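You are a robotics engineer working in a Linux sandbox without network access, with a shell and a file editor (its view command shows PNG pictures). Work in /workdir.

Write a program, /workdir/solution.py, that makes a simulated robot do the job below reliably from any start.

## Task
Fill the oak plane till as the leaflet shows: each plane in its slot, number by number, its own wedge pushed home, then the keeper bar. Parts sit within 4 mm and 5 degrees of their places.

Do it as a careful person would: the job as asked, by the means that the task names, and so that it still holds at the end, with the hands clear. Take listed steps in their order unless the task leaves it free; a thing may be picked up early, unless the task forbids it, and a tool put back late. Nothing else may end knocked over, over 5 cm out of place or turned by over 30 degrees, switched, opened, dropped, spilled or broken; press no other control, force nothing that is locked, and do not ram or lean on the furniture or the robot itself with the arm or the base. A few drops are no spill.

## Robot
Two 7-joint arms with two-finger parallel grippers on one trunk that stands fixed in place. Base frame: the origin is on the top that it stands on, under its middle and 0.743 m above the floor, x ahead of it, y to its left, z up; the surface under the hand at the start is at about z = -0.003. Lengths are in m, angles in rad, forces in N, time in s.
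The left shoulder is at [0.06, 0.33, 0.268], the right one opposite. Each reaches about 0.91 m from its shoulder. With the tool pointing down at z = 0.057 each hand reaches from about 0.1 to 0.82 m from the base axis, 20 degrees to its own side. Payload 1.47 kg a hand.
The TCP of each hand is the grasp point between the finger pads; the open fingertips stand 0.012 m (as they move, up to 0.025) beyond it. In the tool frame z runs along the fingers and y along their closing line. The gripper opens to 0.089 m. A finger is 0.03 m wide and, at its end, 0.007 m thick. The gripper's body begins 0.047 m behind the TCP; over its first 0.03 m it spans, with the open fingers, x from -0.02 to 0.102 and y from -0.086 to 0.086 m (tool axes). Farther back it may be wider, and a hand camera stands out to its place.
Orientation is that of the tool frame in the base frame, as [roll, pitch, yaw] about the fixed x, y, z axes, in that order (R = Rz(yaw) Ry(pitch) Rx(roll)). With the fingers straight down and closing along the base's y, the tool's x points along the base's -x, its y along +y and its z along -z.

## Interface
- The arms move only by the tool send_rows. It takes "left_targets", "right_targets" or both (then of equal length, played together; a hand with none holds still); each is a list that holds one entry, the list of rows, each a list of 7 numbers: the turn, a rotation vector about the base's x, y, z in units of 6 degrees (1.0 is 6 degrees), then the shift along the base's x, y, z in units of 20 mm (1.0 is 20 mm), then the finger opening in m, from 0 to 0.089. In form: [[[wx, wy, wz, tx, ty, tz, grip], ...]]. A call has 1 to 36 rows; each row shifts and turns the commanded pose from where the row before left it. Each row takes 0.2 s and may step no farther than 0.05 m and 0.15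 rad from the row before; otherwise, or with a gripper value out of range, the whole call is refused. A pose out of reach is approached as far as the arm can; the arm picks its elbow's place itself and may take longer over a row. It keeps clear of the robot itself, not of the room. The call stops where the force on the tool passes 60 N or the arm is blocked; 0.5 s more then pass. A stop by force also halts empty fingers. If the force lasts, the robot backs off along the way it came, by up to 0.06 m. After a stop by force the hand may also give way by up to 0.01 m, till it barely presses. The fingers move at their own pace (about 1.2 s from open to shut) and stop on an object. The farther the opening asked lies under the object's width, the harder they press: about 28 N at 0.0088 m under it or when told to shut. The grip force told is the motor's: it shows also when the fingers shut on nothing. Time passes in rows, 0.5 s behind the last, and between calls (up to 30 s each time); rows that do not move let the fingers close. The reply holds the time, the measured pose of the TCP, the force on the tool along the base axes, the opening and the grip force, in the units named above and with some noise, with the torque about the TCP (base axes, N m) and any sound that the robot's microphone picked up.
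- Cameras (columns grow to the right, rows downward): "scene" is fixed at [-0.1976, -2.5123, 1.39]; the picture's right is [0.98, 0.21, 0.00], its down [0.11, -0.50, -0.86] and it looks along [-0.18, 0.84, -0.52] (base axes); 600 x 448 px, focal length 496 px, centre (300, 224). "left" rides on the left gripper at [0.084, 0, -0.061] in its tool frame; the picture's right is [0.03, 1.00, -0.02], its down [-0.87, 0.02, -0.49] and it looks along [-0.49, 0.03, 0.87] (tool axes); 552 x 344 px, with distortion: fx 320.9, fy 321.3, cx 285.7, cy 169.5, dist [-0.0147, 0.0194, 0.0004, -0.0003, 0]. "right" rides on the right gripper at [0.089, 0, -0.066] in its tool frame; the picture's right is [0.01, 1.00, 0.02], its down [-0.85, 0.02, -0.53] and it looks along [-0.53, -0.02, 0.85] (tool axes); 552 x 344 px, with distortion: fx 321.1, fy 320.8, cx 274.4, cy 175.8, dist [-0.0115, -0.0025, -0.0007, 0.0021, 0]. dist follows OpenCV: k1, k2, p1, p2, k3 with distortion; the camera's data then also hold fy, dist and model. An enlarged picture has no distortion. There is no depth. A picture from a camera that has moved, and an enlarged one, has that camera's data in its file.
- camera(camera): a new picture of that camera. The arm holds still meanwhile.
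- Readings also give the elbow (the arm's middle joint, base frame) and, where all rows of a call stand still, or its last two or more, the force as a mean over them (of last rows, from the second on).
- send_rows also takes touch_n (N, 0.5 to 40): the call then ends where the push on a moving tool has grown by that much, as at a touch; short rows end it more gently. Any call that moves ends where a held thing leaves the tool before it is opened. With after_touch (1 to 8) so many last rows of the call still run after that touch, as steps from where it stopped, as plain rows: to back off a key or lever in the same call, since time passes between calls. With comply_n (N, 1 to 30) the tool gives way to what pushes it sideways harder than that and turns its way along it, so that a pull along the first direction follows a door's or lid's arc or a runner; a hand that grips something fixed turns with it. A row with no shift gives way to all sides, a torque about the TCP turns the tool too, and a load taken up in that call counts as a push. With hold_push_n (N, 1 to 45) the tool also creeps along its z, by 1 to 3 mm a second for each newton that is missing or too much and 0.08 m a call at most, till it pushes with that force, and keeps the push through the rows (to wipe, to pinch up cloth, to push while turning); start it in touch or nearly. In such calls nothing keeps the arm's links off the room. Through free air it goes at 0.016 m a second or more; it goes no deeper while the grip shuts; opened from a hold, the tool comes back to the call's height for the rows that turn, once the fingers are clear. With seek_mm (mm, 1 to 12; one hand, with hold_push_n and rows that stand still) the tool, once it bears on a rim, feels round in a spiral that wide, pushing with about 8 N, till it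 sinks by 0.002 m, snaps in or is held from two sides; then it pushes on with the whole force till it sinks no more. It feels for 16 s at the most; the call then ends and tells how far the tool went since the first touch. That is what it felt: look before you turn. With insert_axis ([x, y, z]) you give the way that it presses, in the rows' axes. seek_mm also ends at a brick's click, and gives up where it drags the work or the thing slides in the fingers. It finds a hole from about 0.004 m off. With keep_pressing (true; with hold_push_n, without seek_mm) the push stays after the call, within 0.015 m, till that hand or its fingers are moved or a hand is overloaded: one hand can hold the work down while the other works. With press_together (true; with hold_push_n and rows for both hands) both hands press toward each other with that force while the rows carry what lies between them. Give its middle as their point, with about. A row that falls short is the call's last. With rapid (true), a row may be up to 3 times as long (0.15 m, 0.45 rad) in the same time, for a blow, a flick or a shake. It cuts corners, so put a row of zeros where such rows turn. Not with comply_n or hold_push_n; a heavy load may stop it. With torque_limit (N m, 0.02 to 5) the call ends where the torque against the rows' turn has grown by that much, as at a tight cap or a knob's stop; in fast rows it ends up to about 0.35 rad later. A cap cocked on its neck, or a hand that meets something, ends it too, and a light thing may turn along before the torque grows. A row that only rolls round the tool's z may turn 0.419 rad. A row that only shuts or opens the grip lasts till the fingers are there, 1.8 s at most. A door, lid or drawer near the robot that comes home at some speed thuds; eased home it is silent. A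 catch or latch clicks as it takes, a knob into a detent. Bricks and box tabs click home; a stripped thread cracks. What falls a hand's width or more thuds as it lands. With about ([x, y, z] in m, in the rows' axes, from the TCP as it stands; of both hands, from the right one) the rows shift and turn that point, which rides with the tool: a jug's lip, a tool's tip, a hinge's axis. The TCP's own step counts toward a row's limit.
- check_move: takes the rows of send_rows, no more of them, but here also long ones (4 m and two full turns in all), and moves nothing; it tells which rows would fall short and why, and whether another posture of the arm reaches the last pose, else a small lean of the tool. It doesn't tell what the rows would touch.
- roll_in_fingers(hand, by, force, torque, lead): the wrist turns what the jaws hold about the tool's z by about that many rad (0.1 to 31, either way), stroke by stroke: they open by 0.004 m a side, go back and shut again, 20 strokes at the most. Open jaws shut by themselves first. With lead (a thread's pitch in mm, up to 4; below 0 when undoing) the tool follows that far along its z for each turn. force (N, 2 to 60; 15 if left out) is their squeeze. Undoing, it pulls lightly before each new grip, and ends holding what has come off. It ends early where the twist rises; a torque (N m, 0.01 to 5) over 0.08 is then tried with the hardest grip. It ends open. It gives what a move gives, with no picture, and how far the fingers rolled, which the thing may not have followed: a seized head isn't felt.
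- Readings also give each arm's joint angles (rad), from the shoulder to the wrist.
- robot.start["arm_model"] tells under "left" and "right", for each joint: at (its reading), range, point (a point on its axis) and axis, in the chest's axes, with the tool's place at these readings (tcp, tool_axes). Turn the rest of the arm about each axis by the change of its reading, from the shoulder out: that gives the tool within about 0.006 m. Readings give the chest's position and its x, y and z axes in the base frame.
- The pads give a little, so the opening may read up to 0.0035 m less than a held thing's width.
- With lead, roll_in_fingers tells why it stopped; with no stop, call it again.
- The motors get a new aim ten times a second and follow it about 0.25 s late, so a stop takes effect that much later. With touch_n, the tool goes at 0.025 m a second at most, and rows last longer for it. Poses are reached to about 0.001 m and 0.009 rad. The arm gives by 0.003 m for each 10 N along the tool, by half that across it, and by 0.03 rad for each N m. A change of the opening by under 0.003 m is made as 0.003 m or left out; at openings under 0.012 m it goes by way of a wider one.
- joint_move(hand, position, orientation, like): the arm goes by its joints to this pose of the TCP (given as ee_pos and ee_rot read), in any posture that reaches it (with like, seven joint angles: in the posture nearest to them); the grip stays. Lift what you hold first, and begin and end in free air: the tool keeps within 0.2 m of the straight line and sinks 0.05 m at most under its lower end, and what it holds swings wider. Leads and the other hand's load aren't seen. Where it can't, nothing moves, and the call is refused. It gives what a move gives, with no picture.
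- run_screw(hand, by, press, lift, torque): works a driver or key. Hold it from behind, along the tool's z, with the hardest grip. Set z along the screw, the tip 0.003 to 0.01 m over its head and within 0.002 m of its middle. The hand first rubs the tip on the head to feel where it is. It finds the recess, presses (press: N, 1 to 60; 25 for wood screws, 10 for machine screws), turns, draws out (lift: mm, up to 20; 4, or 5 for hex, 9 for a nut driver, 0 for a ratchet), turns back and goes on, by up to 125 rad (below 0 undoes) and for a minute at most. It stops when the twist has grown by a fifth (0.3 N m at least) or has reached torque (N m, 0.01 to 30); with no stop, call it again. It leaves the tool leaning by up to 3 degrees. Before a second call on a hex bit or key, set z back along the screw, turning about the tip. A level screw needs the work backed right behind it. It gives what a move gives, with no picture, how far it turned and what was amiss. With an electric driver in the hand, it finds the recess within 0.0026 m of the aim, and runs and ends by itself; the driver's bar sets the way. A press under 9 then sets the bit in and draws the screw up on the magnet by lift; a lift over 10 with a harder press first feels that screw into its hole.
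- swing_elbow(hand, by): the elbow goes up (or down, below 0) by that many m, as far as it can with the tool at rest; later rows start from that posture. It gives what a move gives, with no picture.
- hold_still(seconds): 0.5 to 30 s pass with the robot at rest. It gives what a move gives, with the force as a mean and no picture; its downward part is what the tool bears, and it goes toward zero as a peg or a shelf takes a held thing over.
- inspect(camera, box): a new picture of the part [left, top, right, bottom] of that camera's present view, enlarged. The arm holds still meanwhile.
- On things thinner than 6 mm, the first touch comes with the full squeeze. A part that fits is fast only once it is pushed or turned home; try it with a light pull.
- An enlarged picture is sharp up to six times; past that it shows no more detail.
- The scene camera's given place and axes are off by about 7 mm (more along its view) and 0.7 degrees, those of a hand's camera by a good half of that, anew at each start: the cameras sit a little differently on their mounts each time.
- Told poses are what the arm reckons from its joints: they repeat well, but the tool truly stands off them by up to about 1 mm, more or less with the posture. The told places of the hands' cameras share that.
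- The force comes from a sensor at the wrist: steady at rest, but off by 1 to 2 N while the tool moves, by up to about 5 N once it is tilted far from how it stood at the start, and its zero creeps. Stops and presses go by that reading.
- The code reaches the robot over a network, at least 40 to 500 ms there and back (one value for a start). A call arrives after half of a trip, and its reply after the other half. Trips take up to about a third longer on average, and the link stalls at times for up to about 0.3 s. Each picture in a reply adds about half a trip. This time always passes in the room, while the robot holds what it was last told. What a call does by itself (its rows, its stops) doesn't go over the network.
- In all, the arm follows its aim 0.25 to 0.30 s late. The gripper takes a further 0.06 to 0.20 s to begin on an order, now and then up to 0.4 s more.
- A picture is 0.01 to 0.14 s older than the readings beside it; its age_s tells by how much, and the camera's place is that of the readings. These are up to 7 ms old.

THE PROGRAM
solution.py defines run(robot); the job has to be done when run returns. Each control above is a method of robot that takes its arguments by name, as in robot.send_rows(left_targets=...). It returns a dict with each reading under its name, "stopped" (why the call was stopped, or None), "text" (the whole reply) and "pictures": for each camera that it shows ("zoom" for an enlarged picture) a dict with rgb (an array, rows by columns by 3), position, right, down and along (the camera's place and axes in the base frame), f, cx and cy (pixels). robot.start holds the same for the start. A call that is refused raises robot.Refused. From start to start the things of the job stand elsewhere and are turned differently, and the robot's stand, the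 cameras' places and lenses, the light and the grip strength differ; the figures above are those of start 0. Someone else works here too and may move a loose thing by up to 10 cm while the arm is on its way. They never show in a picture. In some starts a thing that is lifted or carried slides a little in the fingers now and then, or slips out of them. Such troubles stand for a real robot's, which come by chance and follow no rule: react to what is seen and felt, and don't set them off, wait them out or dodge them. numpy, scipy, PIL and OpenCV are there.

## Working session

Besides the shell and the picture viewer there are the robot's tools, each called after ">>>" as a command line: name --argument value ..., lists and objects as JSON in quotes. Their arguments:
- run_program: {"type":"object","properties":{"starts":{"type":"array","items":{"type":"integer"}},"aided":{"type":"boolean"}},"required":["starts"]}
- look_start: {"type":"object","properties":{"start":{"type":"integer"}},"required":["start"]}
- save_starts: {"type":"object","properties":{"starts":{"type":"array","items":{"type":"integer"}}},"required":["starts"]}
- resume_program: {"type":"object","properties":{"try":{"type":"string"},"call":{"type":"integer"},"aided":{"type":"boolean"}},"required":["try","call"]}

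Start 0 reads:
clock: 0.0
left_ee_pos: [0.153, 0.6085, 0.3081]
left_ee_rot: [-3.14, -0.002, 3.14]
left_contact_force: [0.0, 0.0, 0.0]
left_wrist_torque: [0.0, 0.0, 0.0]
left_gripper_width: 0.0888
left_grip_force: 0.0
left_joint angles: [-1.145, -0.642, -0.075, 2.374, -0.047, 1.41, 1.943]
left_elbow: [0.001, 0.2102, 0.534]
right_ee_pos: [0.3861, 0.0677, 0.3242]
right_ee_rot: [3.141, 0.002, 3.14]
right_contact_force: [0.0, 0.0, 0.0]
right_wrist_torque: [0.0, 0.0, 0.0]
right_gripper_width: 0.0888
right_grip_force: 0.1
right_joint angles: [0.815, 0.122, 0.075, 1.62, -0.01, 1.4, -2.25]
right_elbow: [0.1172, -0.2641, 0.553]
chest position: [0.0001, 0.0, 0.2681]
chest axes: [[1.0, -0.0003, 0.0], [0.0003, 1.0, 0.0], [0.0, 0.0, 1.0]]
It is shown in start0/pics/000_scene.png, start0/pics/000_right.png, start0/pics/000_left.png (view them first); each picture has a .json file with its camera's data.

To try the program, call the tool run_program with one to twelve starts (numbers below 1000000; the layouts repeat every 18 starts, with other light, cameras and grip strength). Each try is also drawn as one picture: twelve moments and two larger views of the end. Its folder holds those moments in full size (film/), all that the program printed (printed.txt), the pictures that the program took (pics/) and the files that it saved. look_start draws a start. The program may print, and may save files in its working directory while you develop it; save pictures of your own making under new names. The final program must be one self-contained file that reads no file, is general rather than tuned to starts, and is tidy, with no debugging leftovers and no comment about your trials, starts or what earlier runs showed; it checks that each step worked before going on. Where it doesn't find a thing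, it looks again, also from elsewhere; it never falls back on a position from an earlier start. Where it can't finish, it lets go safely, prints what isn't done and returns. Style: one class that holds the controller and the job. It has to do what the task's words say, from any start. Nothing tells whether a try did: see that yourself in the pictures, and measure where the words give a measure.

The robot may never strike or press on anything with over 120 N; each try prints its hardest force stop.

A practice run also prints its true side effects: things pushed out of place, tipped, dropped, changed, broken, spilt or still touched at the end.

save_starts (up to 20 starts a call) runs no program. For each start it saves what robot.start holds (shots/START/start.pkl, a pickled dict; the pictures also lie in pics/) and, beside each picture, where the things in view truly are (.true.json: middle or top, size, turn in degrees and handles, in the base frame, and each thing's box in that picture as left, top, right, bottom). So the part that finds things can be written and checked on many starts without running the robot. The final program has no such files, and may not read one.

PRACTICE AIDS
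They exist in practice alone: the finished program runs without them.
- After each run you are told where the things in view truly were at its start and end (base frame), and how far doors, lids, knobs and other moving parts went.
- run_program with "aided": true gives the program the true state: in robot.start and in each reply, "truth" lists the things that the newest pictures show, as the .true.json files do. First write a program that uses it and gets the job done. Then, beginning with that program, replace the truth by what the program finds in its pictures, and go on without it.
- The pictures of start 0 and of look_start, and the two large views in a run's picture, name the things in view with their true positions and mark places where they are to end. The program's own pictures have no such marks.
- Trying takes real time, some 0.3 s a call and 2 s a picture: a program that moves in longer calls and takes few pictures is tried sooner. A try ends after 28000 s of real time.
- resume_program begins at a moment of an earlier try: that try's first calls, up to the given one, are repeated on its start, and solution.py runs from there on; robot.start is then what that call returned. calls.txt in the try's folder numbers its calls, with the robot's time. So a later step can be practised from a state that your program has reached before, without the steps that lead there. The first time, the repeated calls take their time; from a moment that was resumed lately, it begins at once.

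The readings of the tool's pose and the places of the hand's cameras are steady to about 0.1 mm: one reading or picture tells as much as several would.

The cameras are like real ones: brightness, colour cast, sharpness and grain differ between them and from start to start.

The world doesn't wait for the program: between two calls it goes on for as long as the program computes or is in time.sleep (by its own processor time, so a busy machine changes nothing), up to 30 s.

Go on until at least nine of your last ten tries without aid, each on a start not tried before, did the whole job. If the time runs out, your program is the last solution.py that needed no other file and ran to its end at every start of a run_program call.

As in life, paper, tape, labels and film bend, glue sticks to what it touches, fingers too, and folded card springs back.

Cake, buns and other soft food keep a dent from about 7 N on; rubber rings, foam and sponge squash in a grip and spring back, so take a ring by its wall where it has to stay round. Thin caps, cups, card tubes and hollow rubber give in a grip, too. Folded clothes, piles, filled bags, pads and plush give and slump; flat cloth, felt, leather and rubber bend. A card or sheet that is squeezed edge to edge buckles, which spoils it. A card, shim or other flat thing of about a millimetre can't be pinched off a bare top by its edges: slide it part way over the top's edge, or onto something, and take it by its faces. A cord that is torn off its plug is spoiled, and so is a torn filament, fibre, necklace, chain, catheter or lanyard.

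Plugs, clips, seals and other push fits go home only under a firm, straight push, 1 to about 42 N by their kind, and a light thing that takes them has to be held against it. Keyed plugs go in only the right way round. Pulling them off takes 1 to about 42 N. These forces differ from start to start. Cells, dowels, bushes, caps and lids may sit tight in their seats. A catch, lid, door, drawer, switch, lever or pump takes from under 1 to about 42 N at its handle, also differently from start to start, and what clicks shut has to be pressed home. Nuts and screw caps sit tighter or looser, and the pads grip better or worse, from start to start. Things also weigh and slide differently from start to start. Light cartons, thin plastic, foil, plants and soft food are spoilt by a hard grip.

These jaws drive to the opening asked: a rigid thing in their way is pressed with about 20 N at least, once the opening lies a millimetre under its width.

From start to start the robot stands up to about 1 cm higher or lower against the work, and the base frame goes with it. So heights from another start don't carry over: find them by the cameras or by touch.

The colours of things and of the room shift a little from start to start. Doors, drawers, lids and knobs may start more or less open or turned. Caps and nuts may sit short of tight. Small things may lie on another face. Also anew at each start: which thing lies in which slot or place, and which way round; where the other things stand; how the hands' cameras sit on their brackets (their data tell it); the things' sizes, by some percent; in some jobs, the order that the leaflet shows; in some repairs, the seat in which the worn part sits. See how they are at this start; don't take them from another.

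```bash
cd /workdir && ls -laR . | head -50 && cat start0/pics/*.json
```

```text
.:
total 16
drwxr-xr-x  4 agent agent 4096 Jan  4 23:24 .
drwxr-xr-x 22 root  root  4096 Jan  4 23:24 ..
drwxr-xr-x  2 agent agent 4096 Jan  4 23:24 pics
drwxr-xr-x  3 agent agent 4096 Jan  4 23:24 start0

./pics:
total 8
drwxr-xr-x 2 agent agent 4096 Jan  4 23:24 .
drwxr-xr-x 4 agent agent 4096 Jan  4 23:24 ..

./start0:
total 12
drwxr-xr-x 3 agent agent 4096 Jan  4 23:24 .
drwxr-xr-x 4 agent agent 4096 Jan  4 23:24 ..
drwxr-xr-x 2 agent agent 4096 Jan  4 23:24 pics

./start0/pics:
total 1060
drwxr-xr-x 2 agent agent   4096 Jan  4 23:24 .
drwxr-xr-x 3 agent agent   4096 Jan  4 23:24 ..
-rw-r--r-- 1 agent agent    273 Jan  1  1970 000_left.json
-rw-r--r-- 1 agent agent 280623 Jan  1  1970 000_left.png
-rw-r--r-- 1 agent agent    280 Jan  1  1970 000_right.json
-rw-r--r-- 1 agent agent 300397 Jan  1  1970 000_right.png
-rw-r--r-- 1 agent agent    196 Jan  1  1970 000_scene.json
-rw-r--r-- 1 agent agent 475826 Jan  1  1970 000_scene.png
{"position": [0.0705, 0.6088, 0.3698], "right": [-0.03, 0.9994, 0.0171], "down": [0.8738, 0.018, 0.4859], "along": [0.4854, 0.0295, -0.8738], "f": 320.9, "cx": 285.7, "cy": 169.5, "fy": 321.3, "dist": [-0.0147, 0.0194, 0.0004, -0.0003, 0], "model": "radial", "age_s": 0.04}{"position": [0.2966, 0.0685, 0.3908], "right": [-0.0063, 0.9997, -0.0232], "down": [0.8499, 0.0176, 0.5267], "along": [0.5269, -0.0164, -0.8497], "f": 321.1, "cx": 274.4, "cy": 175.8, "fy": 320.8, "dist": [-0.0115, -0.0025, -0.0007, 0.0021, 0], "model": "radial", "age_s": 0.025}{"position": [-0.1976, -2.5123, 1.39], "right": [0.9778, 0.2096, 0.0], "down": [0.108, -0.5041, -0.8569], "along": [-0.1796, 0.8378, -0.5155], "f": 496.0, "cx": 300.0, "cy": 224.0, "age_s": 0.018}
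```

View /workdir/start0/pics/000_scene.png

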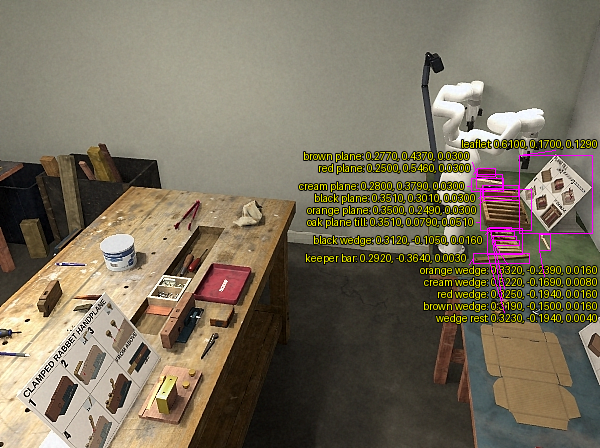

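View /workdir/start0/pics/000_right.png

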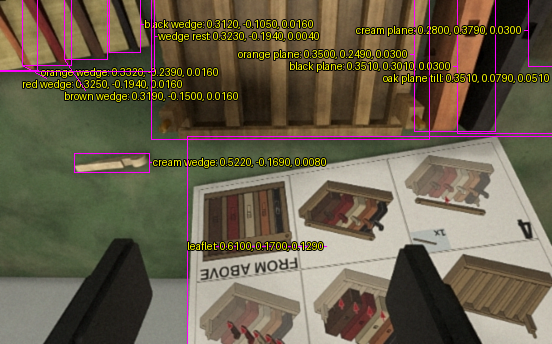

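View /workdir/start0/pics/000_left.png

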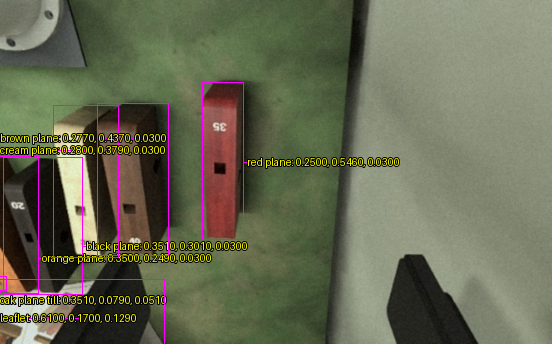

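>>> save_starts --starts '[0,1,2,3,4,5,6,7,8,9,10,11,12,13,14,15,16,17]'

```text
shots/0: start.pkl, pics/000_scene.true.json, pics/000_right.true.json, pics/000_left.true.json
shots/1: start.pkl, pics/000_scene.true.json, pics/000_right.true.json, pics/000_left.true.json
shots/2: start.pkl, pics/000_scene.true.json, pics/000_right.true.json, pics/000_left.true.json
shots/3: start.pkl, pics/000_scene.true.json, pics/000_right.true.json, pics/000_left.true.json
shots/4: start.pkl, pics/000_scene.true.json, pics/000_right.true.json, pics/000_left.true.json
shots/5: start.pkl, pics/000_scene.true.json, pics/000_right.true.json, pics/000_left.true.json
shots/6: start.pkl, pics/000_scene.true.json, pics/000_right.true.json, pics/000_left.true.json
shots/7: start.pkl, pics/000_scene.true.json, pics/000_right.true.json, pics/000_left.true.json
shots/8: start.pkl, pics/000_scene.true.json, pics/000_right.true.json, pics/000_left.true.json
shots/9: start.pkl, pics/000_scene.true.json, pics/000_right.true.json, pics/000_left.true.json
shots/10: start.pkl, pics/000_scene.true.json, pics/000_right.true.json, pics/000_left.true.json
shots/11: start.pkl, pics/000_scene.true.json, pics/000_right.true.json, pics/000_left.true.json
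shots/12: start.pkl, pics/000_scene.true.json, pics/000_right.true.json, pics/000_left.true.json
shots/13: start.pkl, pics/000_scene.true.json, pics/000_right.true.json, pics/000_left.true.json
shots/14: start.pkl, pics/000_scene.true.json, pics/000_right.true.json, pics/000_left.true.json
shots/15: start.pkl, pics/000_scene.true.json, pics/000_right.true.json, pics/000_left.true.json
shots/16: start.pkl, pics/000_scene.true.json, pics/000_right.true.json, pics/000_left.true.json
shots/17: start.pkl, pics/000_scene.true.json, pics/000_right.true.json, pics/000_left.true.json
```

```bash
cd /workdir && ls -R shots | head -30; nproc; free -g; python3 -c "import cv2, scipy, numpy; print(cv2.__version__, scipy.__version__, numpy.__version__)"; pip list 2>/dev/null
```

```text
shots:
0
1
10
11
12
13
14
15
16
17
2
3
4
5
6
7
8
9

shots/0:
pics
start.pkl

shots/0/pics:
000_left.json
000_left.png
000_left.true.json
000_right.json
000_right.png
2
               total        used        free      shared  buff/cache   available
Mem:               3           0           3           0           0           3
Swap:              0           0           0
4.12.0 1.16.1 2.3.5
```

```bash
cd /workdir && cat shots/0/pics/000_scene.true.json; echo; cat shots/0/pics/000_right.true.json; python3 -c "
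import pickle
s=pickle.load(open('shots/0/start.pkl','rb'))
for k,v in s.items():
    if k=='pictures':
        for c,p in v.items(): print(c,{a:(b if a!='rgb' else b.shape) for a,b in p.items()})
    else: print(k,v)
"; python3 --version; which gcc g++ cc
```

```text
{"time_s": 0.0, "things": [{"name": "black plane", "centre": [0.351, 0.301, 0.03], "size": [0.186, 0.02, 0.066], "yaw": 174.0, "tilt": 0, "foot_top_z": [-0.003, 0.063], "box": [482, 185, 518, 196]}, {"name": "black wedge", "centre": [0.312, -0.105, 0.016], "size": [0.116, 0.008, 0.022], "yaw": -171.0, "tilt": 0, "foot_top_z": [0.005, 0.027], "box": [489, 227, 511, 231]}, {"name": "orange plane", "centre": [0.35, 0.249, 0.03], "size": [0.186, 0.024, 0.066], "yaw": -179.0, "tilt": 0, "foot_top_z": [-0.003, 0.063], "box": [483, 189, 519, 200]}, {"name": "orange wedge", "centre": [0.332, -0.239, 0.016], "size": [0.116, 0.009, 0.022], "yaw": -171.0, "tilt": 0, "foot_top_z": [0.005, 0.027], "box": [495, 240, 519, 245]}, {"name": "cream plane", "centre": [0.28, 0.379, 0.03], "size": [0.186, 0.029, 0.066], "yaw": -8.0, "tilt": 0, "foot_top_z": [-0.003, 0.063], "box": [471, 178, 503, 191]}, {"name": "cream wedge", "centre": [0.522, -0.169, 0.008], "size": [0.116, 0.011, 0.022], "yaw": 102.0, "tilt": 0, "foot_top_z": [-0.003, 0.019], "box": [539, 234, 550, 250]}, {"name": "red plane", "centre": [0.25, 0.546, 0.03], "size": [0.186, 0.034, 0.066], "yaw": 176.0, "tilt": 0, "foot_top_z": [-0.003, 0.063], "box": [477, 168, 495, 176]}, {"name": "red wedge", "centre": [0.325, -0.194, 0.016], "size": [0.116, 0.012, 0.022], "yaw": -171.0, "tilt": 0, "foot_top_z": [0.005, 0.027], "box": [493, 236, 516, 240]}, {"name": "brown plane", "centre": [0.277, 0.437, 0.03], "size": [0.186, 0.039, 0.066], "yaw": -4.0, "tilt": 0, "foot_top_z":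 [-0.003, 0.063], "box": [476, 174, 502, 188]}, {"name": "brown wedge", "centre": [0.319, -0.15, 0.016], "size": [0.116, 0.014, 0.022], "yaw": -171.0, "tilt": 0, "foot_top_z": [0.005, 0.027], "box": [491, 231, 514, 236]}, {"name": "keeper bar", "centre": [0.292, -0.364, 0.003], "size": [0.279, 0.023, 0.014], "yaw": 21.0, "tilt": 0, "foot_top_z": [-0.003, 0.01], "box": [473, 253, 529, 263]}, {"name": "oak plane till", "centre": [0.351, 0.079, 0.051], "size": [0.272, 0.225, 0.109], "yaw": -88.0, "tilt": 0, "foot_top_z": [-0.003, 0.106], "box": [480, 189, 531, 230]}, {"name": "leaflet", "centre": [0.61, 0.17, 0.129], "size": [0.42, 0.193, 0.265], "yaw": -78.0, "tilt": 0, "foot_top_z": [-0.003, 0.262], "box": [519, 155, 592, 233]}, {"name": "wedge rest", "centre": [0.323, -0.194, 0.004], "size": [0.219, 0.112, 0.014], "yaw": -81.0, "tilt": 0, "foot_top_z": [-0.003, 0.011], "box": [487, 228, 522, 254]}]}
{"time_s": 0.0, "things": [{"name": "black plane", "centre": [0.351, 0.301, 0.03], "size": [0.186, 0.02, 0.066], "yaw": 174.0, "tilt": 0, "foot_top_z": [-0.003, 0.063], "box": [457, -2, 556, 133]}, {"name": "black wedge", "centre": [0.312, -0.105, 0.016], "size": [0.116, 0.008, 0.022], "yaw": -171.0, "tilt": 0, "foot_top_z": [0.005, 0.027], "box": [109, -2, 140, 52]}, {"name": "orange plane", "centre": [0.35, 0.249, 0.03], "size": [0.186, 0.024, 0.066], "yaw": -179.0, "tilt": 0, "foot_top_z": [-0.003, 0.063], "box": [414, -2, 495, 131]}, {"name": "orange wedge", "centre": [0.332, -0.239, 0.016], "size": [0.116, 0.009, 0.022], "yaw": -171.0, "tilt": 0, "foot_top_z": [0.005, 0.027], "box": [-5, -1, 37, 70]}, {"name": "cream plane", "centre": [0.28, 0.379, 0.03], "size": [0.186, 0.029, 0.066], "yaw": -8.0, "tilt": 0, "foot_top_z": [-0.003, 0.063], "box": [528, -1, 557, 66]}, {"name":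 "cream wedge", "centre": [0.522, -0.169, 0.008], "size": [0.116, 0.011, 0.022], "yaw": 102.0, "tilt": 0, "foot_top_z": [-0.003, 0.019], "box": [74, 153, 149, 172]}, {"name": "red plane", "centre": [0.25, 0.546, 0.03], "size": [0.186, 0.034, 0.066], "yaw": 176.0, "tilt": 0, "foot_top_z": [-0.003, 0.063]}, {"name": "red wedge", "centre": [0.325, -0.194, 0.016], "size": [0.116, 0.012, 0.022], "yaw": -171.0, "tilt": 0, "foot_top_z": [0.005, 0.027], "box": [22, -1, 71, 65]}, {"name": "brown plane", "centre": [0.277, 0.437, 0.03], "size": [0.186, 0.039, 0.066], "yaw": -4.0, "tilt": 0, "foot_top_z": [-0.003, 0.063]}, {"name": "brown wedge", "centre": [0.319, -0.15, 0.016], "size": [0.116, 0.014, 0.022], "yaw": -171.0, "tilt": 0, "foot_top_z": [0.005, 0.027], "box": [64, -1, 107, 59]}, {"name": "keeper bar", "centre": [0.292, -0.364, 0.003], "size": [0.279, 0.023, 0.014], "yaw": 21.0, "tilt": 0, "foot_top_z": [-0.003, 0.01]}, {"name": "oak plane till", "centre": [0.351, 0.079, 0.051], "size": [0.272, 0.225, 0.109], "yaw": -88.0, "tilt": 0, "foot_top_z": [-0.003, 0.106], "box": [151, -2, 429, 139]}, {"name": "leaflet", "centre": [0.61, 0.17, 0.129], "size": [0.42, 0.193, 0.265], "yaw": -78.0, "tilt": 0, "foot_top_z": [-0.003, 0.262], "box": [187, 136, 558, 353]}, {"name": "wedge rest", "centre": [0.323, -0.194, 0.004], "size": [0.219, 0.112, 0.014], "yaw": -81.0, "tilt": 0, "foot_top_z": [-0.003, 0.011], "box": [-5, -2, 154, 71]}]}stopped None
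text clock: 0.0
left_ee_pos: [0.153, 0.6085, 0.3081]
left_ee_rot: [-3.14, -0.002, 3.14]
left_contact_force: [0.0, 0.0, 0.0]
left_wrist_torque: [0.0, 0.0, 0.0]
left_gripper_width: 0.0888
left_grip_force: 0.0
left_joint angles: [-1.145, -0.642, -0.075, 2.374, -0.047, 1.41, 1.943]
left_elbow: [0.001, 0.2102, 0.534]
right_ee_pos: [0.3861, 0.0677, 0.3242]
right_ee_rot: [3.141, 0.002, 3.14]
right_contact_force: [0.0, 0.0, 0.0]
right_wrist_torque: [0.0, 0.0, 0.0]
right_gripper_width: 0.0888
right_grip_force: 0.1
right_joint angles: [0.815, 0.122, 0.075, 1.62, -0.01, 1.4, -2.25]
right_elbow: [0.1172, -0.2641, 0.553]
chest position: [0.0001, 0.0, 0.2681]
chest axes: [[1.0, -0.0003, 0.0], [0.0003, 1.0, 0.0], [0.0, 0.0, 1.0]]
clock 0.0
left_ee_pos [0.153, 0.6085, 0.3081]
left_ee_rot [-3.14, -0.002, 3.14]
left_contact_force [0.0, 0.0, 0.0]
left_wrist_torque [0.0, 0.0, 0.0]
left_gripper_width 0.0888
left_grip_force 0.0
left_joint angles [-1.145, -0.642, -0.075, 2.374, -0.047, 1.41, 1.943]
left_elbow [0.001, 0.2102, 0.534]
right_ee_pos [0.3861, 0.0677, 0.3242]
right_ee_rot [3.141, 0.002, 3.14]
right_contact_force [0.0, 0.0, 0.0]
right_wrist_torque [0.0, 0.0, 0.0]
right_gripper_width 0.0888
right_grip_force 0.1
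right_joint angles [0.815, 0.122, 0.075, 1.62, -0.01, 1.4, -2.25]
right_elbow [0.1172, -0.2641, 0.553]
chest position [0.0001, 0.0, 0.2681]
chest axes [[1.0, -0.0003, 0.0], [0.0003, 1.0, 0.0], [0.0, 0.0, 1.0]]
scene {'position': array([-0.1976, -2.5123,  1.39  ]), 'right': array([0.9778, 0.2096, 0.    ]), 'down': array([ 0.108 , -0.5041, -0.8569]), 'along': array([-0.1796,  0.8378, -0.5155]), 'f': 496.0, 'cx': 300.0, 'cy': 224.0, 'age_s': 0.018, 'rgb': (448, 600, 3)}
right {'position': array([0.2966, 0.0685, 0.3908]), 'right': array([-0.0063,  0.9997, -0.0232]), 'down': array([0.8499, 0.0176, 0.5267]), 'along': array([ 0.5269, -0.0164, -0.8497]), 'f': 321.1, 'cx': 274.4, 'cy': 175.8, 'fy': 320.8, 'dist': array([-0.0115, -0.0025, -0.0007,  0.0021,  0.    ]), 'model': 'radial', 'age_s': 0.025, 'rgb': (344, 552, 3)}
left {'position': array([0.0705, 0.6088, 0.3698]), 'right': array([-0.03  ,  0.9994,  0.0171]), 'down': array([0.8738, 0.018 , 0.4859]), 'along': array([ 0.4854,  0.0295, -0.8738]), 'f': 320.9, 'cx': 285.7, 'cy': 169.5, 'fy': 321.3, 'dist': array([-0.0147,  0.0194,  0.0004, -0.0003,  0.    ]), 'model': 'radial', 'age_s': 0.04, 'rgb': (344, 552, 3)}
arm_model {'left': {'at': [-1.14546, -0.64158, -0.07557, 2.37382, -0.04677, 1.40988, 1.94203], 'range': [[-3.05433, 3.05433], [-2.02458, 2.05949], [-3.05433, 3.05433], [-0.05236, 3.15905], [-3.05433, 3.05433], [-1.65806, 3.10669], [-3.05433, 3.05433]], 'point': [[0.06, 0.33, 0.0], [0.06, 0.33, 0.0], [-0.0124, 0.1703, 0.2348], [0.0013, 0.2101, 0.2661], [0.1255, 0.5379, 0.287], [0.1255, 0.5379, 0.287], [0.153, 0.6086, 0.1899]], 'axis': [[0.0, 0.0, -1.0], [-0.9109, 0.4127, 0.0], [0.247, 0.5452, -0.8011], [-0.9332, 0.3565, -0.0451], [-0.3589, -0.9192, 0.1619], [-0.9314, 0.3639, 0.001], [0.0016, 0.0012, 1.0]], 'slides': [False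, False, False, False, False, False, False], 'tcp': [0.1528, 0.6084, 0.0401], 'tool_axes': [[-1.0, 0.0012, 0.0016], [0.0012, 1.0, -0.0012], [-0.0016, -0.0012, -1.0]]}, 'right': {'at': [0.8142, 0.12165, 0.07575, 1.62001, -0.00977, 1.3994, -2.24886], 'range': [[-3.05433, 3.05433], [-2.02458, 2.05949], [-3.05433, 3.05433], [-0.05236, 3.15905], [-3.05433, 3.05433], [-1.65806, 3.10669], [-3.05433, 3.05433]], 'point': [[0.06, -0.33, 0.0], [0.06, -0.33, 0.0], [0.0844, -0.3041, 0.2909], [0.1172, -0.2636, 0.2845], [0.3382, 0.0087, 0.3028], [0.3382, 0.0087, 0.3028], [0.3861, 0.0678, 0.2058]], 'axis': [[0.0, 0.0, 1.0], [-0.7272, 0.6864, 0.0], [0.0833, 0.0883, 0.9926], [-0.7767, 0.6298, 0.0092], [0.6195, 0.7665, -0.1697], [-0.7778, 0.6285, -0.0005], [0.001, 0.0004, -1.0]], 'slides': [False, False, False, False, False, False, False], 'tcp': [0.3862, 0.0679, 0.056], 'tool_axes': [[-1.0, 0.0016, -0.001], [0.0016, 1.0, 0.0004], [0.001, 0.0004, -1.0]]}}
Python 3.13.15which: no gcc in (/usr/local/sbin:/usr/local/bin:/usr/sbin:/usr/bin:/sbin:/bin)
which: no g++ in (/usr/local/sbin:/usr/local/bin:/usr/sbin:/usr/bin:/sbin:/bin)
which: no cc in (/usr/local/sbin:/usr/local/bin:/usr/sbin:/usr/bin:/sbin:/bin)
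```

>>> look_start --start 1

```text
clock: 0.0
left_ee_pos: [0.3749, 0.5232, 0.3513]
left_ee_rot: [-3.14, -0.002, 3.138]
left_contact_force: [0.0, 0.0, 0.0]
left_wrist_torque: [0.0, 0.0, 0.0]
left_gripper_width: 0.0888
left_grip_force: 0.0
left_joint angles: [-0.567, -0.365, 0.014, 2.049, 0.005, 1.459, 2.583]
left_elbow: [0.0141, 0.3001, 0.5611]
right_ee_pos: [0.3898, 0.038, 0.3507]
right_ee_rot: [3.141, 0.0, 3.142]
right_contact_force: [0.0, 0.0, 0.0]
right_wrist_torque: [0.0, 0.0, 0.0]
right_gripper_width: 0.0888
right_grip_force: 0.2
right_joint angles: [0.75, 0.059, 0.093, 1.62, -0.005, 1.464, -2.297]
right_elbow: [0.1072, -0.279, 0.5568]
chest position: [-0.0, -0.0, 0.2681]
chest axes: [[1.0, -0.0004, 0.0], [0.0004, 1.0, 0.0], [0.0, 0.0, 1.0]]
pictures: runs/002_start1/pics/000_scene.png, runs/002_start1/pics/000_right.png, runs/002_start1/pics/000_left.png
```

```bash
cd /workdir && cat > summ.py <<'E'
import json,pickle,sys
for s in map(int,sys.argv[1:]):
    t=json.load(open(f'shots/{s}/pics/000_scene.true.json'))['things']
    st=pickle.load(open(f'shots/{s}/start.pkl','rb'))
    print('==',s,st['left_ee_pos'],st['right_ee_pos'],st['pictures']['scene']['position'])
    for o in t:
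        print('  %-15s'%o['name'],o['centre'],o['size'],o['yaw'],o['tilt'],o['foot_top_z'],{k:v for k,v in o.items() if k not in('name','centre','size','yaw','tilt','foot_top_z','box')} or '')
E
python3 summ.py 1 2 3 4 5 6 7 8
```

```text
== 1 [0.3749, 0.5232, 0.3513] [0.3898, 0.038, 0.3507] [-0.8077 -1.6262  1.2144]
  black plane     [0.257, 0.421, 0.025] [0.181, 0.019, 0.065] 174.0 0 [-0.008, 0.057] 
  black wedge     [0.341, -0.109, 0.012] [0.113, 0.008, 0.022] 172.0 0 [0.001, 0.023] 
  orange plane    [0.289, 0.268, 0.025] [0.181, 0.024, 0.065] 176.0 0 [-0.008, 0.057] 
  orange wedge    [0.323, -0.234, 0.012] [0.113, 0.009, 0.022] 172.0 0 [0.001, 0.023] 
  cream plane     [0.252, 0.485, 0.025] [0.181, 0.029, 0.065] 5.0 0 [-0.008, 0.057] 
  cream wedge     [0.329, -0.192, 0.012] [0.113, 0.01, 0.022] 172.0 0 [0.001, 0.023] 
  red plane       [0.348, 0.579, 0.025] [0.181, 0.033, 0.065] -5.0 0 [-0.008, 0.057] 
  red wedge       [0.317, -0.275, 0.012] [0.113, 0.012, 0.022] 172.0 0 [0.001, 0.023] 
  brown plane     [0.284, 0.344, 0.025] [0.181, 0.038, 0.065] -171.0 0 [-0.008, 0.057] 
  brown wedge     [0.335, -0.151, 0.012] [0.113, 0.013, 0.022] 172.0 0 [0.001, 0.023] 
  keeper bar      [0.282, -0.402, -0.001] [0.273, 0.023, 0.013] 136.0 0 [-0.008, 0.006] 
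  leaflet         [0.588, 0.021, 0.125] [0.42, 0.193, 0.265] -100.0 0 [-0.008, 0.258] 
  oak plane till  [0.34, 0.072, 0.046] [0.265, 0.22, 0.107] -94.0 0 [-0.008, 0.099] 
  wedge rest      [0.327, -0.192, 0.0] [0.203, 0.116, 0.015] -98.0 0 [-0.008, 0.007] 
== 2 [0.3848, 0.5352, 0.3405] [0.3841, 0.076, 0.3576] [-0.0664 -2.1841  1.218 ]
  black plane     [0.209, 0.568, 0.031] [0.177, 0.019, 0.063] 27.0 0 [-0.001, 0.062] 
  black wedge     [0.464, -0.181, 0.01] [0.111, 0.007, 0.021] 83.0 0 [-0.001, 0.02] 
  orange plane    [0.314, 0.324, 0.031] [0.177, 0.023, 0.063] 14.0 0 [-0.001, 0.062] 
  orange wedge    [0.303, -0.107, 0.018] [0.111, 0.009, 0.021] 179.0 0 [0.007, 0.029] 
  cream plane     [0.324, 0.458, 0.031] [0.177, 0.028, 0.063] -178.0 0 [-0.001, 0.062] 
  cream wedge     [0.3, -0.282, 0.018] [0.111, 0.01, 0.021] 179.0 0 [0.007, 0.029] 
  red plane       [0.276, 0.243, 0.031] [0.177, 0.033, 0.063] 15.0 0 [-0.001, 0.062] 
  red wedge       [0.301, -0.195, 0.018] [0.111, 0.012, 0.021] 179.0 0 [0.007, 0.029] 
  brown plane     [0.323, 0.397, 0.031] [0.177, 0.037, 0.063] 178.0 0 [-0.001, 0.062] 
  brown wedge     [0.302, -0.151, 0.018] [0.111, 0.013, 0.021] 179.0 0 [0.007, 0.029] 
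  keeper bar      [0.26, -0.468, 0.005] [0.266, 0.022, 0.013] 170.0 0 [-0.001, 0.012] 
  leaflet         [0.564, 0.154, 0.132] [0.42, 0.193, 0.265] -76.0 0 [-0.001, 0.264] 
  oak plane till  [0.321, 0.072, 0.051] [0.258, 0.214, 0.104] -84.0 0 [-0.001, 0.103] 
== 3 [0.3868, 0.5111, 0.2948] [0.388, 0.0594, 0.3614] [-1.9708 -2.0563  1.2293]
  black plane     [0.44, 0.542, 0.036] [0.204, 0.021, 0.073] -49.0 0 [-0.001, 0.072] 
  black wedge     [0.326, -0.277, 0.019] [0.128, 0.009, 0.025] 178.0 0 [0.007, 0.032] 
  orange plane    [0.341, 0.227, 0.036] [0.204, 0.027, 0.073] -179.0 0 [-0.001, 0.072] 
  orange wedge    [0.332, -0.145, 0.019] [0.128, 0.01, 0.025] 178.0 0 [0.007, 0.032] 
  cream plane     [0.322, 0.285, 0.036] [0.204, 0.032, 0.073] 177.0 0 [-0.001, 0.072] 
  cream wedge     [0.447, -0.264, 0.012] [0.128, 0.012, 0.025] 108.0 0 [-0.001, 0.024] 
  red plane       [0.292, 0.437, 0.036] [0.204, 0.038, 0.073] 4.0 0 [-0.001, 0.072] 
  red wedge       [0.328, -0.233, 0.019] [0.128, 0.013, 0.025] 178.0 0 [0.007, 0.032] 
  brown plane     [0.418, 0.341, 0.036] [0.204, 0.043, 0.073] 175.0 0 [-0.001, 0.072] 
  brown wedge     [0.33, -0.189, 0.019] [0.128, 0.015, 0.025] 178.0 0 [0.007, 0.032] 
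  keeper bar      [0.386, -0.445, 0.007] [0.307, 0.026, 0.015] -16.0 0 [-0.001, 0.014] 
  leaflet         [0.583, 0.051, 0.132] [0.42, 0.193, 0.265] -91.0 0 [-0.001, 0.265] 
  oak plane till  [0.334, 0.042, 0.06] [0.298, 0.247, 0.12] -92.0 0 [-0.001, 0.12] 
== 4 [0.3558, 0.5108, 0.353] [0.3858, 0.0647, 0.3225] [-0.0916  0.0116  0.7832]
  black plane     [0.321, 0.365, 0.026] [0.184, 0.019, 0.066] -4.0 0 [-0.006, 0.059] 
  black wedge     [0.227, -0.14, 0.012] [0.115, 0.008, 0.022] 14.0 0 [0.001, 0.023] 
  orange plane    [0.409, 0.663, 0.026] [0.184, 0.024, 0.066] -144.0 0 [-0.006, 0.059] 
  orange wedge    [0.197, -0.017, 0.012] [0.115, 0.009, 0.022] 14.0 0 [0.001, 0.023] 
  cream plane     [0.43, 0.474, 0.026] [0.184, 0.029, 0.066] -10.0 0 [-0.006, 0.059] 
  cream wedge     [0.237, -0.181, 0.012] [0.115, 0.011, 0.022] 14.0 0 [0.001, 0.023] 
  red plane       [0.36, 0.556, 0.026] [0.184, 0.034, 0.066] 173.0 0 [-0.006, 0.059] 
  red wedge       [0.439, -0.126, 0.005] [0.115, 0.012, 0.022] 94.0 0 [-0.006, 0.016] 
  brown plane     [0.274, 0.449, 0.026] [0.184, 0.039, 0.066] 163.0 0 [-0.006, 0.059] 
  brown wedge     [0.207, -0.058, 0.012] [0.115, 0.014, 0.022] 14.0 0 [0.001, 0.023] 
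  keeper bar      [0.465, -0.332, 0.0] [0.277, 0.023, 0.014] -142.0 0 [-0.006, 0.007] 
  oak plane till  [0.344, 0.184, 0.048] [0.269, 0.223, 0.109] -95.0 0 [-0.006, 0.102] 
  leaflet         [0.596, 0.209, 0.126] [0.42, 0.193, 0.265] -89.0 0 [-0.006, 0.259] 
  wedge rest      [0.215, -0.098, 0.0] [0.205, 0.129, 0.013] -76.0 0 [-0.006, 0.007] 
== 5 [0.3736, 0.5208, 0.337] [0.4626, 0.0029, 0.3025] [-0.9473 -1.8801  1.0396]
  black plane     [0.275, 0.498, 0.035] [0.205, 0.022, 0.073] 169.0 0 [-0.001, 0.072] 
  black wedge     [0.33, -0.309, 0.019] [0.129, 0.009, 0.025] -177.0 0 [0.006, 0.031] 
  orange plane    [0.278, 0.201, 0.035] [0.205, 0.027, 0.073] 173.0 0 [-0.001, 0.072] 
  orange wedge    [0.425, -0.261, 0.011] [0.129, 0.01, 0.025] 92.0 0 [-0.001, 0.023] 
  cream plane     [0.303, 0.358, 0.035] [0.205, 0.032, 0.073] 178.0 0 [-0.001, 0.072] 
  cream wedge     [0.467, -0.367, 0.011] [0.129, 0.012, 0.025] 164.0 0 [-0.001, 0.023] 
  red plane       [0.37, 0.417, 0.035] [0.205, 0.038, 0.073] -177.0 0 [-0.001, 0.072] 
  red wedge       [0.328, -0.268, 0.019] [0.129, 0.014, 0.025] -177.0 0 [0.007, 0.031] 
  brown plane     [0.328, 0.288, 0.035] [0.205, 0.043, 0.073] 178.0 0 [-0.001, 0.072] 
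  brown wedge     [0.326, -0.227, 0.019] [0.129, 0.015, 0.025] -177.0 0 [0.006, 0.031] 
  keeper bar      [0.257, -0.546, 0.006] [0.309, 0.026, 0.015] -179.0 0 [-0.001, 0.014] 
  leaflet         [0.596, 0.011, 0.131] [0.42, 0.193, 0.265] -91.0 0 [-0.001, 0.264] 
  oak plane till  [0.309, 0.007, 0.059] [0.3, 0.249, 0.121] -87.0 0 [-0.001, 0.12] 
  wedge rest      [0.325, -0.268, 0.005] [0.201, 0.119, 0.013] -87.0 0 [-0.001, 0.012] 
== 6 [0.47, 0.3687, 0.2969] [0.4626, -0.0132, 0.3116] [-0.2541 -1.8341  1.2624]
  black plane     [0.378, 0.154, 0.028] [0.184, 0.019, 0.066] 179.0 0 [-0.004, 0.061] 
  black wedge     [0.267, -0.382, 0.014] [0.115, 0.008, 0.022] -161.0 0 [0.003, 0.025] 
  orange plane    [0.383, 0.241, 0.028] [0.184, 0.024, 0.066] -162.0 0 [-0.004, 0.061] 
  orange wedge    [0.23, -0.272, 0.014] [0.115, 0.009, 0.022] -161.0 0 [0.003, 0.025] 
  cream plane     [0.374, 0.44, 0.028] [0.184, 0.029, 0.066] 158.0 0 [-0.004, 0.061] 
  cream wedge     [0.28, -0.419, 0.014] [0.115, 0.011, 0.022] -161.0 0 [0.003, 0.025] 
  red plane       [0.329, 0.107, 0.028] [0.184, 0.034, 0.066] 1.0 0 [-0.004, 0.061] 
  red wedge       [0.255, -0.345, 0.014] [0.115, 0.012, 0.022] -161.0 0 [0.003, 0.025] 
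  brown plane     [0.254, 0.321, 0.028] [0.184, 0.039, 0.066] -4.0 0 [-0.004, 0.061] 
  brown wedge     [0.242, -0.309, 0.014] [0.115, 0.014, 0.022] -161.0 0 [0.003, 0.025] 
  keeper bar      [0.445, -0.481, 0.002] [0.277, 0.023, 0.014] 87.0 0 [-0.004, 0.009] 
  leaflet         [0.579, -0.095, 0.128] [0.42, 0.193, 0.265] -83.0 0 [-0.004, 0.261] 
  oak plane till  [0.316, -0.083, 0.05] [0.269, 0.223, 0.108] -89.0 0 [-0.004, 0.104] 
== 7 [0.3893, 0.5091, 0.3371] [0.4575, 0.0703, 0.2455] [-0.8615 -1.6184  1.2665]
  black plane     [0.403, 0.266, 0.023] [0.184, 0.019, 0.066] 176.0 0 [-0.01, 0.056] 
  black wedge     [0.333, -0.236, 0.009] [0.115, 0.008, 0.022] -170.0 0 [-0.002, 0.021] 
  orange plane    [0.454, 0.608, 0.023] [0.184, 0.024, 0.066] -175.0 0 [-0.01, 0.056] 
  orange wedge    [0.477, -0.113, 0.001] [0.115, 0.009, 0.022] -125.0 0 [-0.01, 0.012] 
  cream plane     [0.293, 0.498, 0.023] [0.184, 0.029, 0.066] -11.0 0 [-0.01, 0.056] 
  cream wedge     [0.455, -0.237, 0.001] [0.115, 0.011, 0.022] -107.0 0 [-0.01, 0.012] 
  red plane       [0.404, 0.351, 0.023] [0.184, 0.034, 0.066] 3.0 0 [-0.01, 0.056] 
  red wedge       [0.326, -0.197, 0.009] [0.115, 0.012, 0.022] -170.0 0 [-0.002, 0.021] 
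  brown plane     [0.412, 0.421, 0.023] [0.184, 0.039, 0.066] -180.0 0 [-0.01, 0.056] 
  brown wedge     [0.319, -0.157, 0.009] [0.115, 0.014, 0.022] -170.0 0 [-0.002, 0.021] 
  keeper bar      [0.306, -0.373, -0.003] [0.277, 0.023, 0.014] 17.0 0 [-0.01, 0.004] 
  leaflet         [0.63, 0.008, 0.123] [0.42, 0.193, 0.265] -91.0 0 [-0.01, 0.255] 
  oak plane till  [0.35, 0.086, 0.044] [0.269, 0.223, 0.108] -90.0 0 [-0.01, 0.099] 
  wedge rest      [0.323, -0.197, -0.003] [0.196, 0.129, 0.014] -80.0 0 [-0.01, 0.004] 
== 8 [0.399, 0.4326, 0.3511] [0.4626, 0.0319, 0.2561] [-0.6799 -2.0694  1.4279]
  black plane     [0.261, 0.422, 0.031] [0.189, 0.02, 0.068] 179.0 0 [-0.003, 0.065] 
  black wedge     [0.276, -0.294, 0.017] [0.118, 0.008, 0.023] 178.0 0 [0.006, 0.028] 
  orange plane    [0.236, 0.514, 0.031] [0.189, 0.025, 0.068] -17.0 0 [-0.003, 0.065] 
  orange wedge    [0.282, -0.164, 0.017] [0.118, 0.009, 0.023] 178.0 0 [0.006, 0.028] 
  cream plane     [0.265, 0.276, 0.031] [0.189, 0.03, 0.068] -162.0 0 [-0.003, 0.065] 
  cream wedge     [0.275, -0.337, 0.017] [0.118, 0.011, 0.023] 178.0 0 [0.006, 0.028] 
  red plane       [0.354, 0.355, 0.031] [0.189, 0.035, 0.068] 169.0 0 [-0.003, 0.065] 
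  red wedge       [0.278, -0.251, 0.017] [0.118, 0.012, 0.023] 178.0 0 [0.006, 0.028] 
  brown plane     [0.365, 0.227, 0.031] [0.189, 0.04, 0.068] -175.0 0 [-0.003, 0.065] 
  brown wedge     [0.495, -0.221, 0.009] [0.118, 0.014, 0.023] 74.0 0 [-0.003, 0.02] 
  keeper bar      [0.257, -0.429, 0.004] [0.284, 0.024, 0.014] 162.0 0 [-0.003, 0.011] 
  leaflet         [0.599, 0.112, 0.13] [0.42, 0.193, 0.265] -85.0 0 [-0.003, 0.263] 
  oak plane till  [0.324, 0.02, 0.053] [0.276, 0.229, 0.111] -89.0 0 [-0.003, 0.108] 
  wedge rest      [0.276, -0.25, 0.004] [0.211, 0.116, 0.014] -92.0 0 [-0.003, 0.012] 
```

```bash
cd /workdir && cat > lay.py <<'E'
import json,pickle,sys,cv2,numpy as np
tiles=[]
for s in map(int,sys.argv[1:]):
    t=json.load(open(f'shots/{s}/pics/000_scene.true.json'))['things']
    im=np.full((250,400,3),255,np.uint8)
    S=280
    P=lambda x,y:(int(200-y*S),int(240-x*S))
    col={'black':(0,0,0),'orange':(0,140,255),'cream':(150,200,200),'red':(0,0,220),'brown':(30,70,120)}
    for o in t:
        c=np.array(o['centre'][:2]);a=np.radians(o['yaw']);u=np.array([np.cos(a),np.sin(a)]);v=np.array([-u[1],u[0]])
        pts=[c+u*o['size'][0]/2*i+v*o['size'][1]/2*j for i,j in((1,1),(1,-1),(-1,-1),(-1,1))]
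        cv2.polylines(im,[np.array([P(*p) for p in pts])],True,col.get(o['name'].split()[0],(200,100,0)),1)
        cv2.circle(im,P(*(c+u*o['size'][0]/2)),2,(0,160,0),-1)
    cv2.circle(im,P(.06,.33),10,(0,0,0));cv2.circle(im,P(.06,-.33),10,(0,0,0))
    cv2.putText(im,str(s),(5,20),0,.6,(0,0,0));cv2.rectangle(im,(0,0),(399,249),(0,0,0))
    tiles.append(im)
while len(tiles)%4: tiles.append(tiles[0]*0)
cv2.imwrite('pics/lay.png',np.vstack([np.hstack(tiles[i:i+4]) for i in range(0,len(tiles),4)]))
E
python3 lay.py $(seq 0 17)
```

```text
(no output)
```

View /workdir/pics/lay.png

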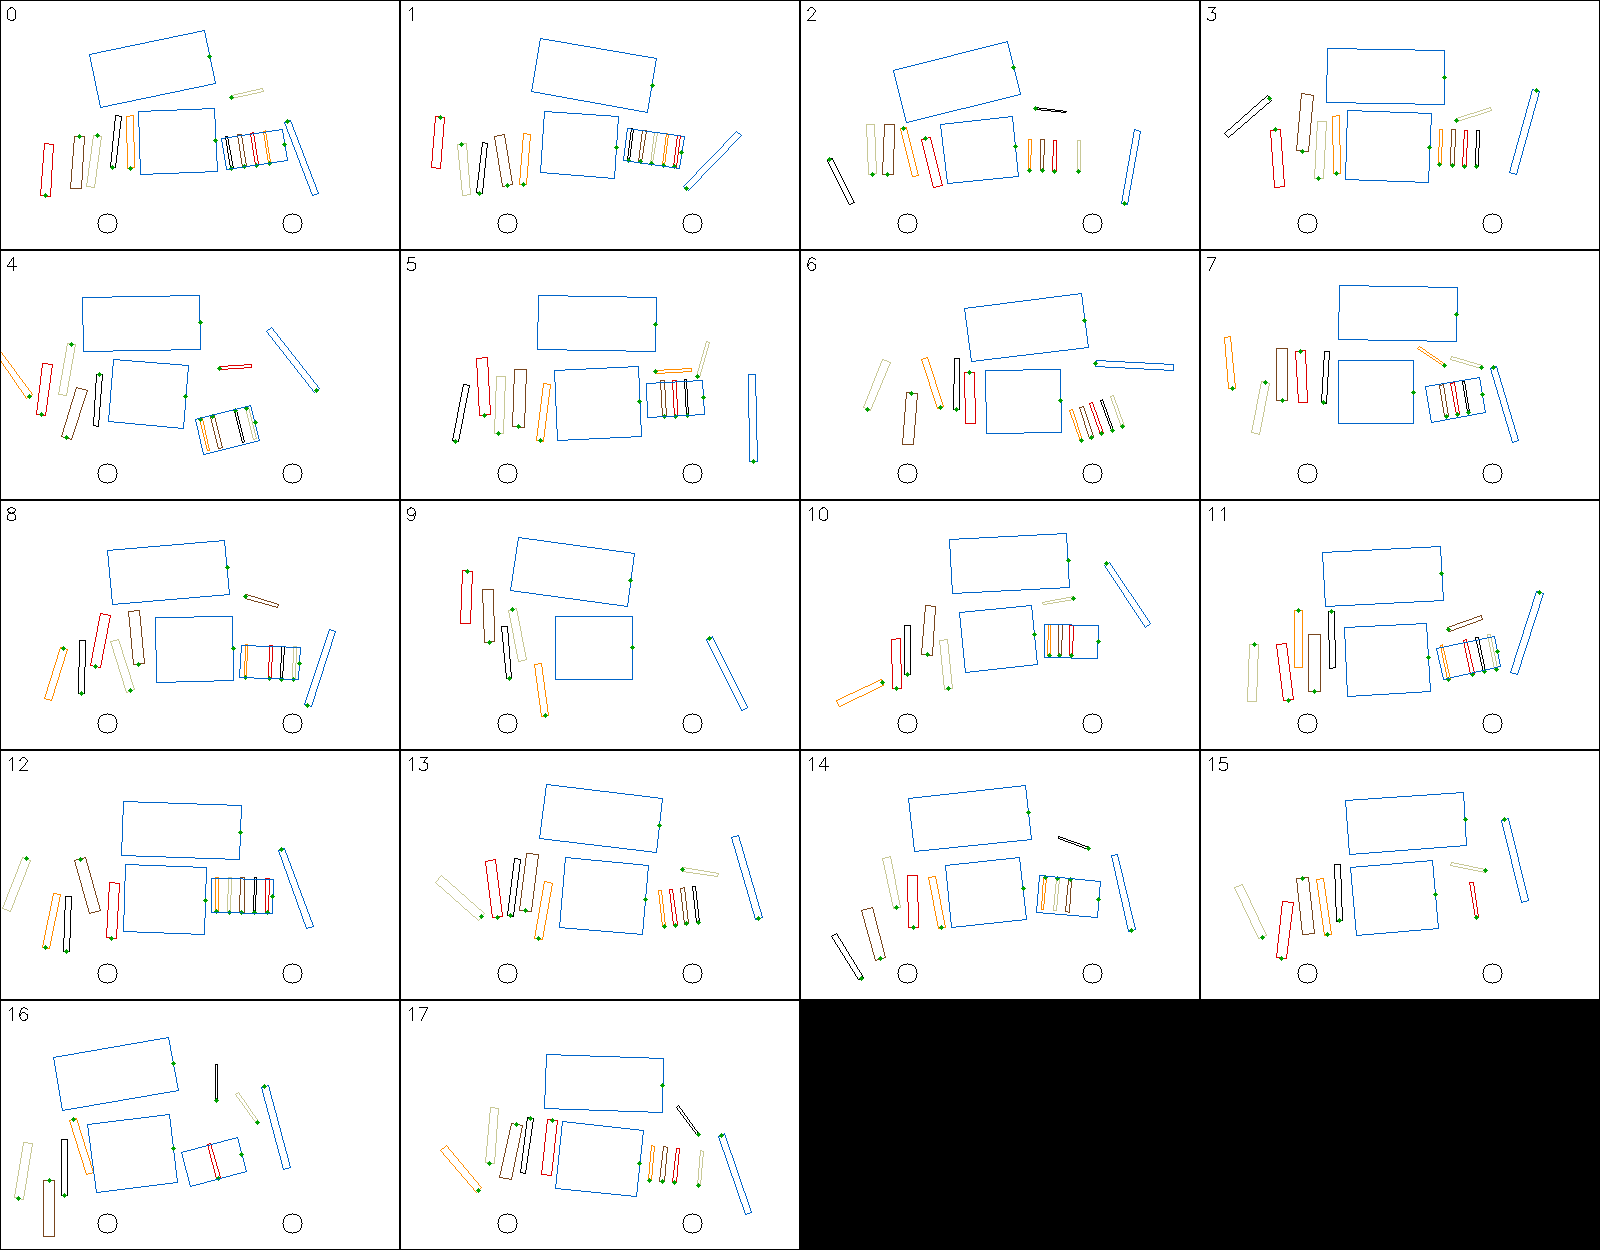

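```bash
mkdir -p /workdir/dev && cd /workdir && cat > dev/base.py <<'E'
import numpy as np, cv2, pickle
from scipy.spatial.transform import Rotation as Rot
DOWN=np.diag([-1.,1.,-1.])
def Rz(a): return Rot.from_rotvec([0,0,a]).as_matrix()
def Ry(a): return Rot.from_rotvec([0,a,0]).as_matrix()
def Rx(a): return Rot.from_rotvec([a,0,0]).as_matrix()
rad=np.radians
class B:
    def __init__(s,robot):
        s.r=robot; s.last=robot.start; s.n=0
        s.grip={h:robot.start[h+'_gripper_width'] for h in('left','right')}
    def pose(s,h):
        return np.array(s.last[h+'_ee_pos']),Rot.from_euler('xyz',s.last[h+'_ee_rot']).as_matrix()
    def move(s,h,p=None,R=None,g=None,step=0.04,astep=0.13,settle=0,**kw):
        p0,R0=s.pose(h)
        p=p0 if p is None else np.array(p,float); R=R0 if R is None else R
        if g is not None: s.grip[h]=g
        w=Rot.from_matrix(R@R0.T).as_rotvec(); d=p-p0
        n=int(max(1,np.ceil(np.linalg.norm(d)/step),np.ceil(np.linalg.norm(w)/astep)))
        rows=[list(w/n/rad(6))+list(d/n/.02)+[s.grip[h]]]*n+[[0]*6+[s.grip[h]]]*settle
        for i in range(0,len(rows),36):
            s.last=s.r.send_rows(**{h+'_targets':[[list(map(float,r)) for r in rows[i:i+36]]]},**kw)
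            if s.last['stopped']: print('stopped',s.last['stopped']); break
        return s.last
    def shot(s,h,name,box=None):
        r=s.r.camera(camera=h) if box is None else s.r.inspect(camera=h,box=box)
        pickle.dump(r,open(name+'.pkl','wb'))
        pic=r['pictures'][h if box is None else 'zoom']
        cv2.imwrite(name+'.png',pic['rgb'][::-1,::-1,::-1])
        return r
E
cat dev/base.py > solution.py; cat >> solution.py <<'E'
def run(robot):
    b=B(robot)
    print(robot.start.get('truth'))
    r=b.move('right',[0.38,0.12,0.33],Rz(rad(12))@Ry(rad(-25))@DOWN)
    print(r['text']); print(r.keys(), r['pictures'].keys())
    r=b.shot('right','leaf'); print(r['text']); print(r.keys())
    for i,box in enumerate([[60,20,490,300],[60,20,220,170],[190,20,350,170],[330,20,490,170],[60,150,220,300],[190,150,350,300],[330,150,490,300]]):
        r=b.shot('right','leaf%d'%i,box)
        print(r['text'],{k:(v if k!='rgb' else v.shape) for k,v in r['pictures']['zoom'].items()})
    b.move('right',[0.36,0.08,0.27],Ry(rad(25))@DOWN)
    b.shot('right','till'); b.shot('right','tillz',[100,0,450,300])
    b.move('right',[0.25,0.08,0.2],DOWN)
    b.shot('right','till2'); b.shot('right','till2z',[100,0,450,300])
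    b.move('right',[0.35,-0.12,0.17],Rz(rad(90))@Ry(rad(-15))@DOWN)
    b.shot('right','till3'); b.shot('right','till3z',[100,0,450,300])
    b.move('right',[0.28,-0.2,0.17],DOWN)
    b.shot('right','w'); b.shot('right','wz',[100,0,450,300])
    b.move('right',[0.45,-0.17,0.08],Ry(rad(-15))@DOWN)
    b.shot('right','w2'); b.shot('right','w2z',[150,80,400,250])
    b.move('right',[0.3,-0.3,0.2],DOWN)
    b.move('right',[0.3,-0.38,0.17],Rz(rad(100))@DOWN)
    b.shot('right','k'); b.shot('right','kz',[50,50,500,300])
    b.move('left',[0.3,0.4,0.25],Ry(rad(15))@DOWN)
    b.shot('left','p'); b.shot('left','pz',[100,0,450,300])
    b.move('left',[0.25,0.66,0.12],Rz(rad(-90))@Ry(rad(-15))@DOWN)
    b.shot('left','p2'); b.shot('left','p2z',[100,0,450,300])
E
```

```text
(no output)
```

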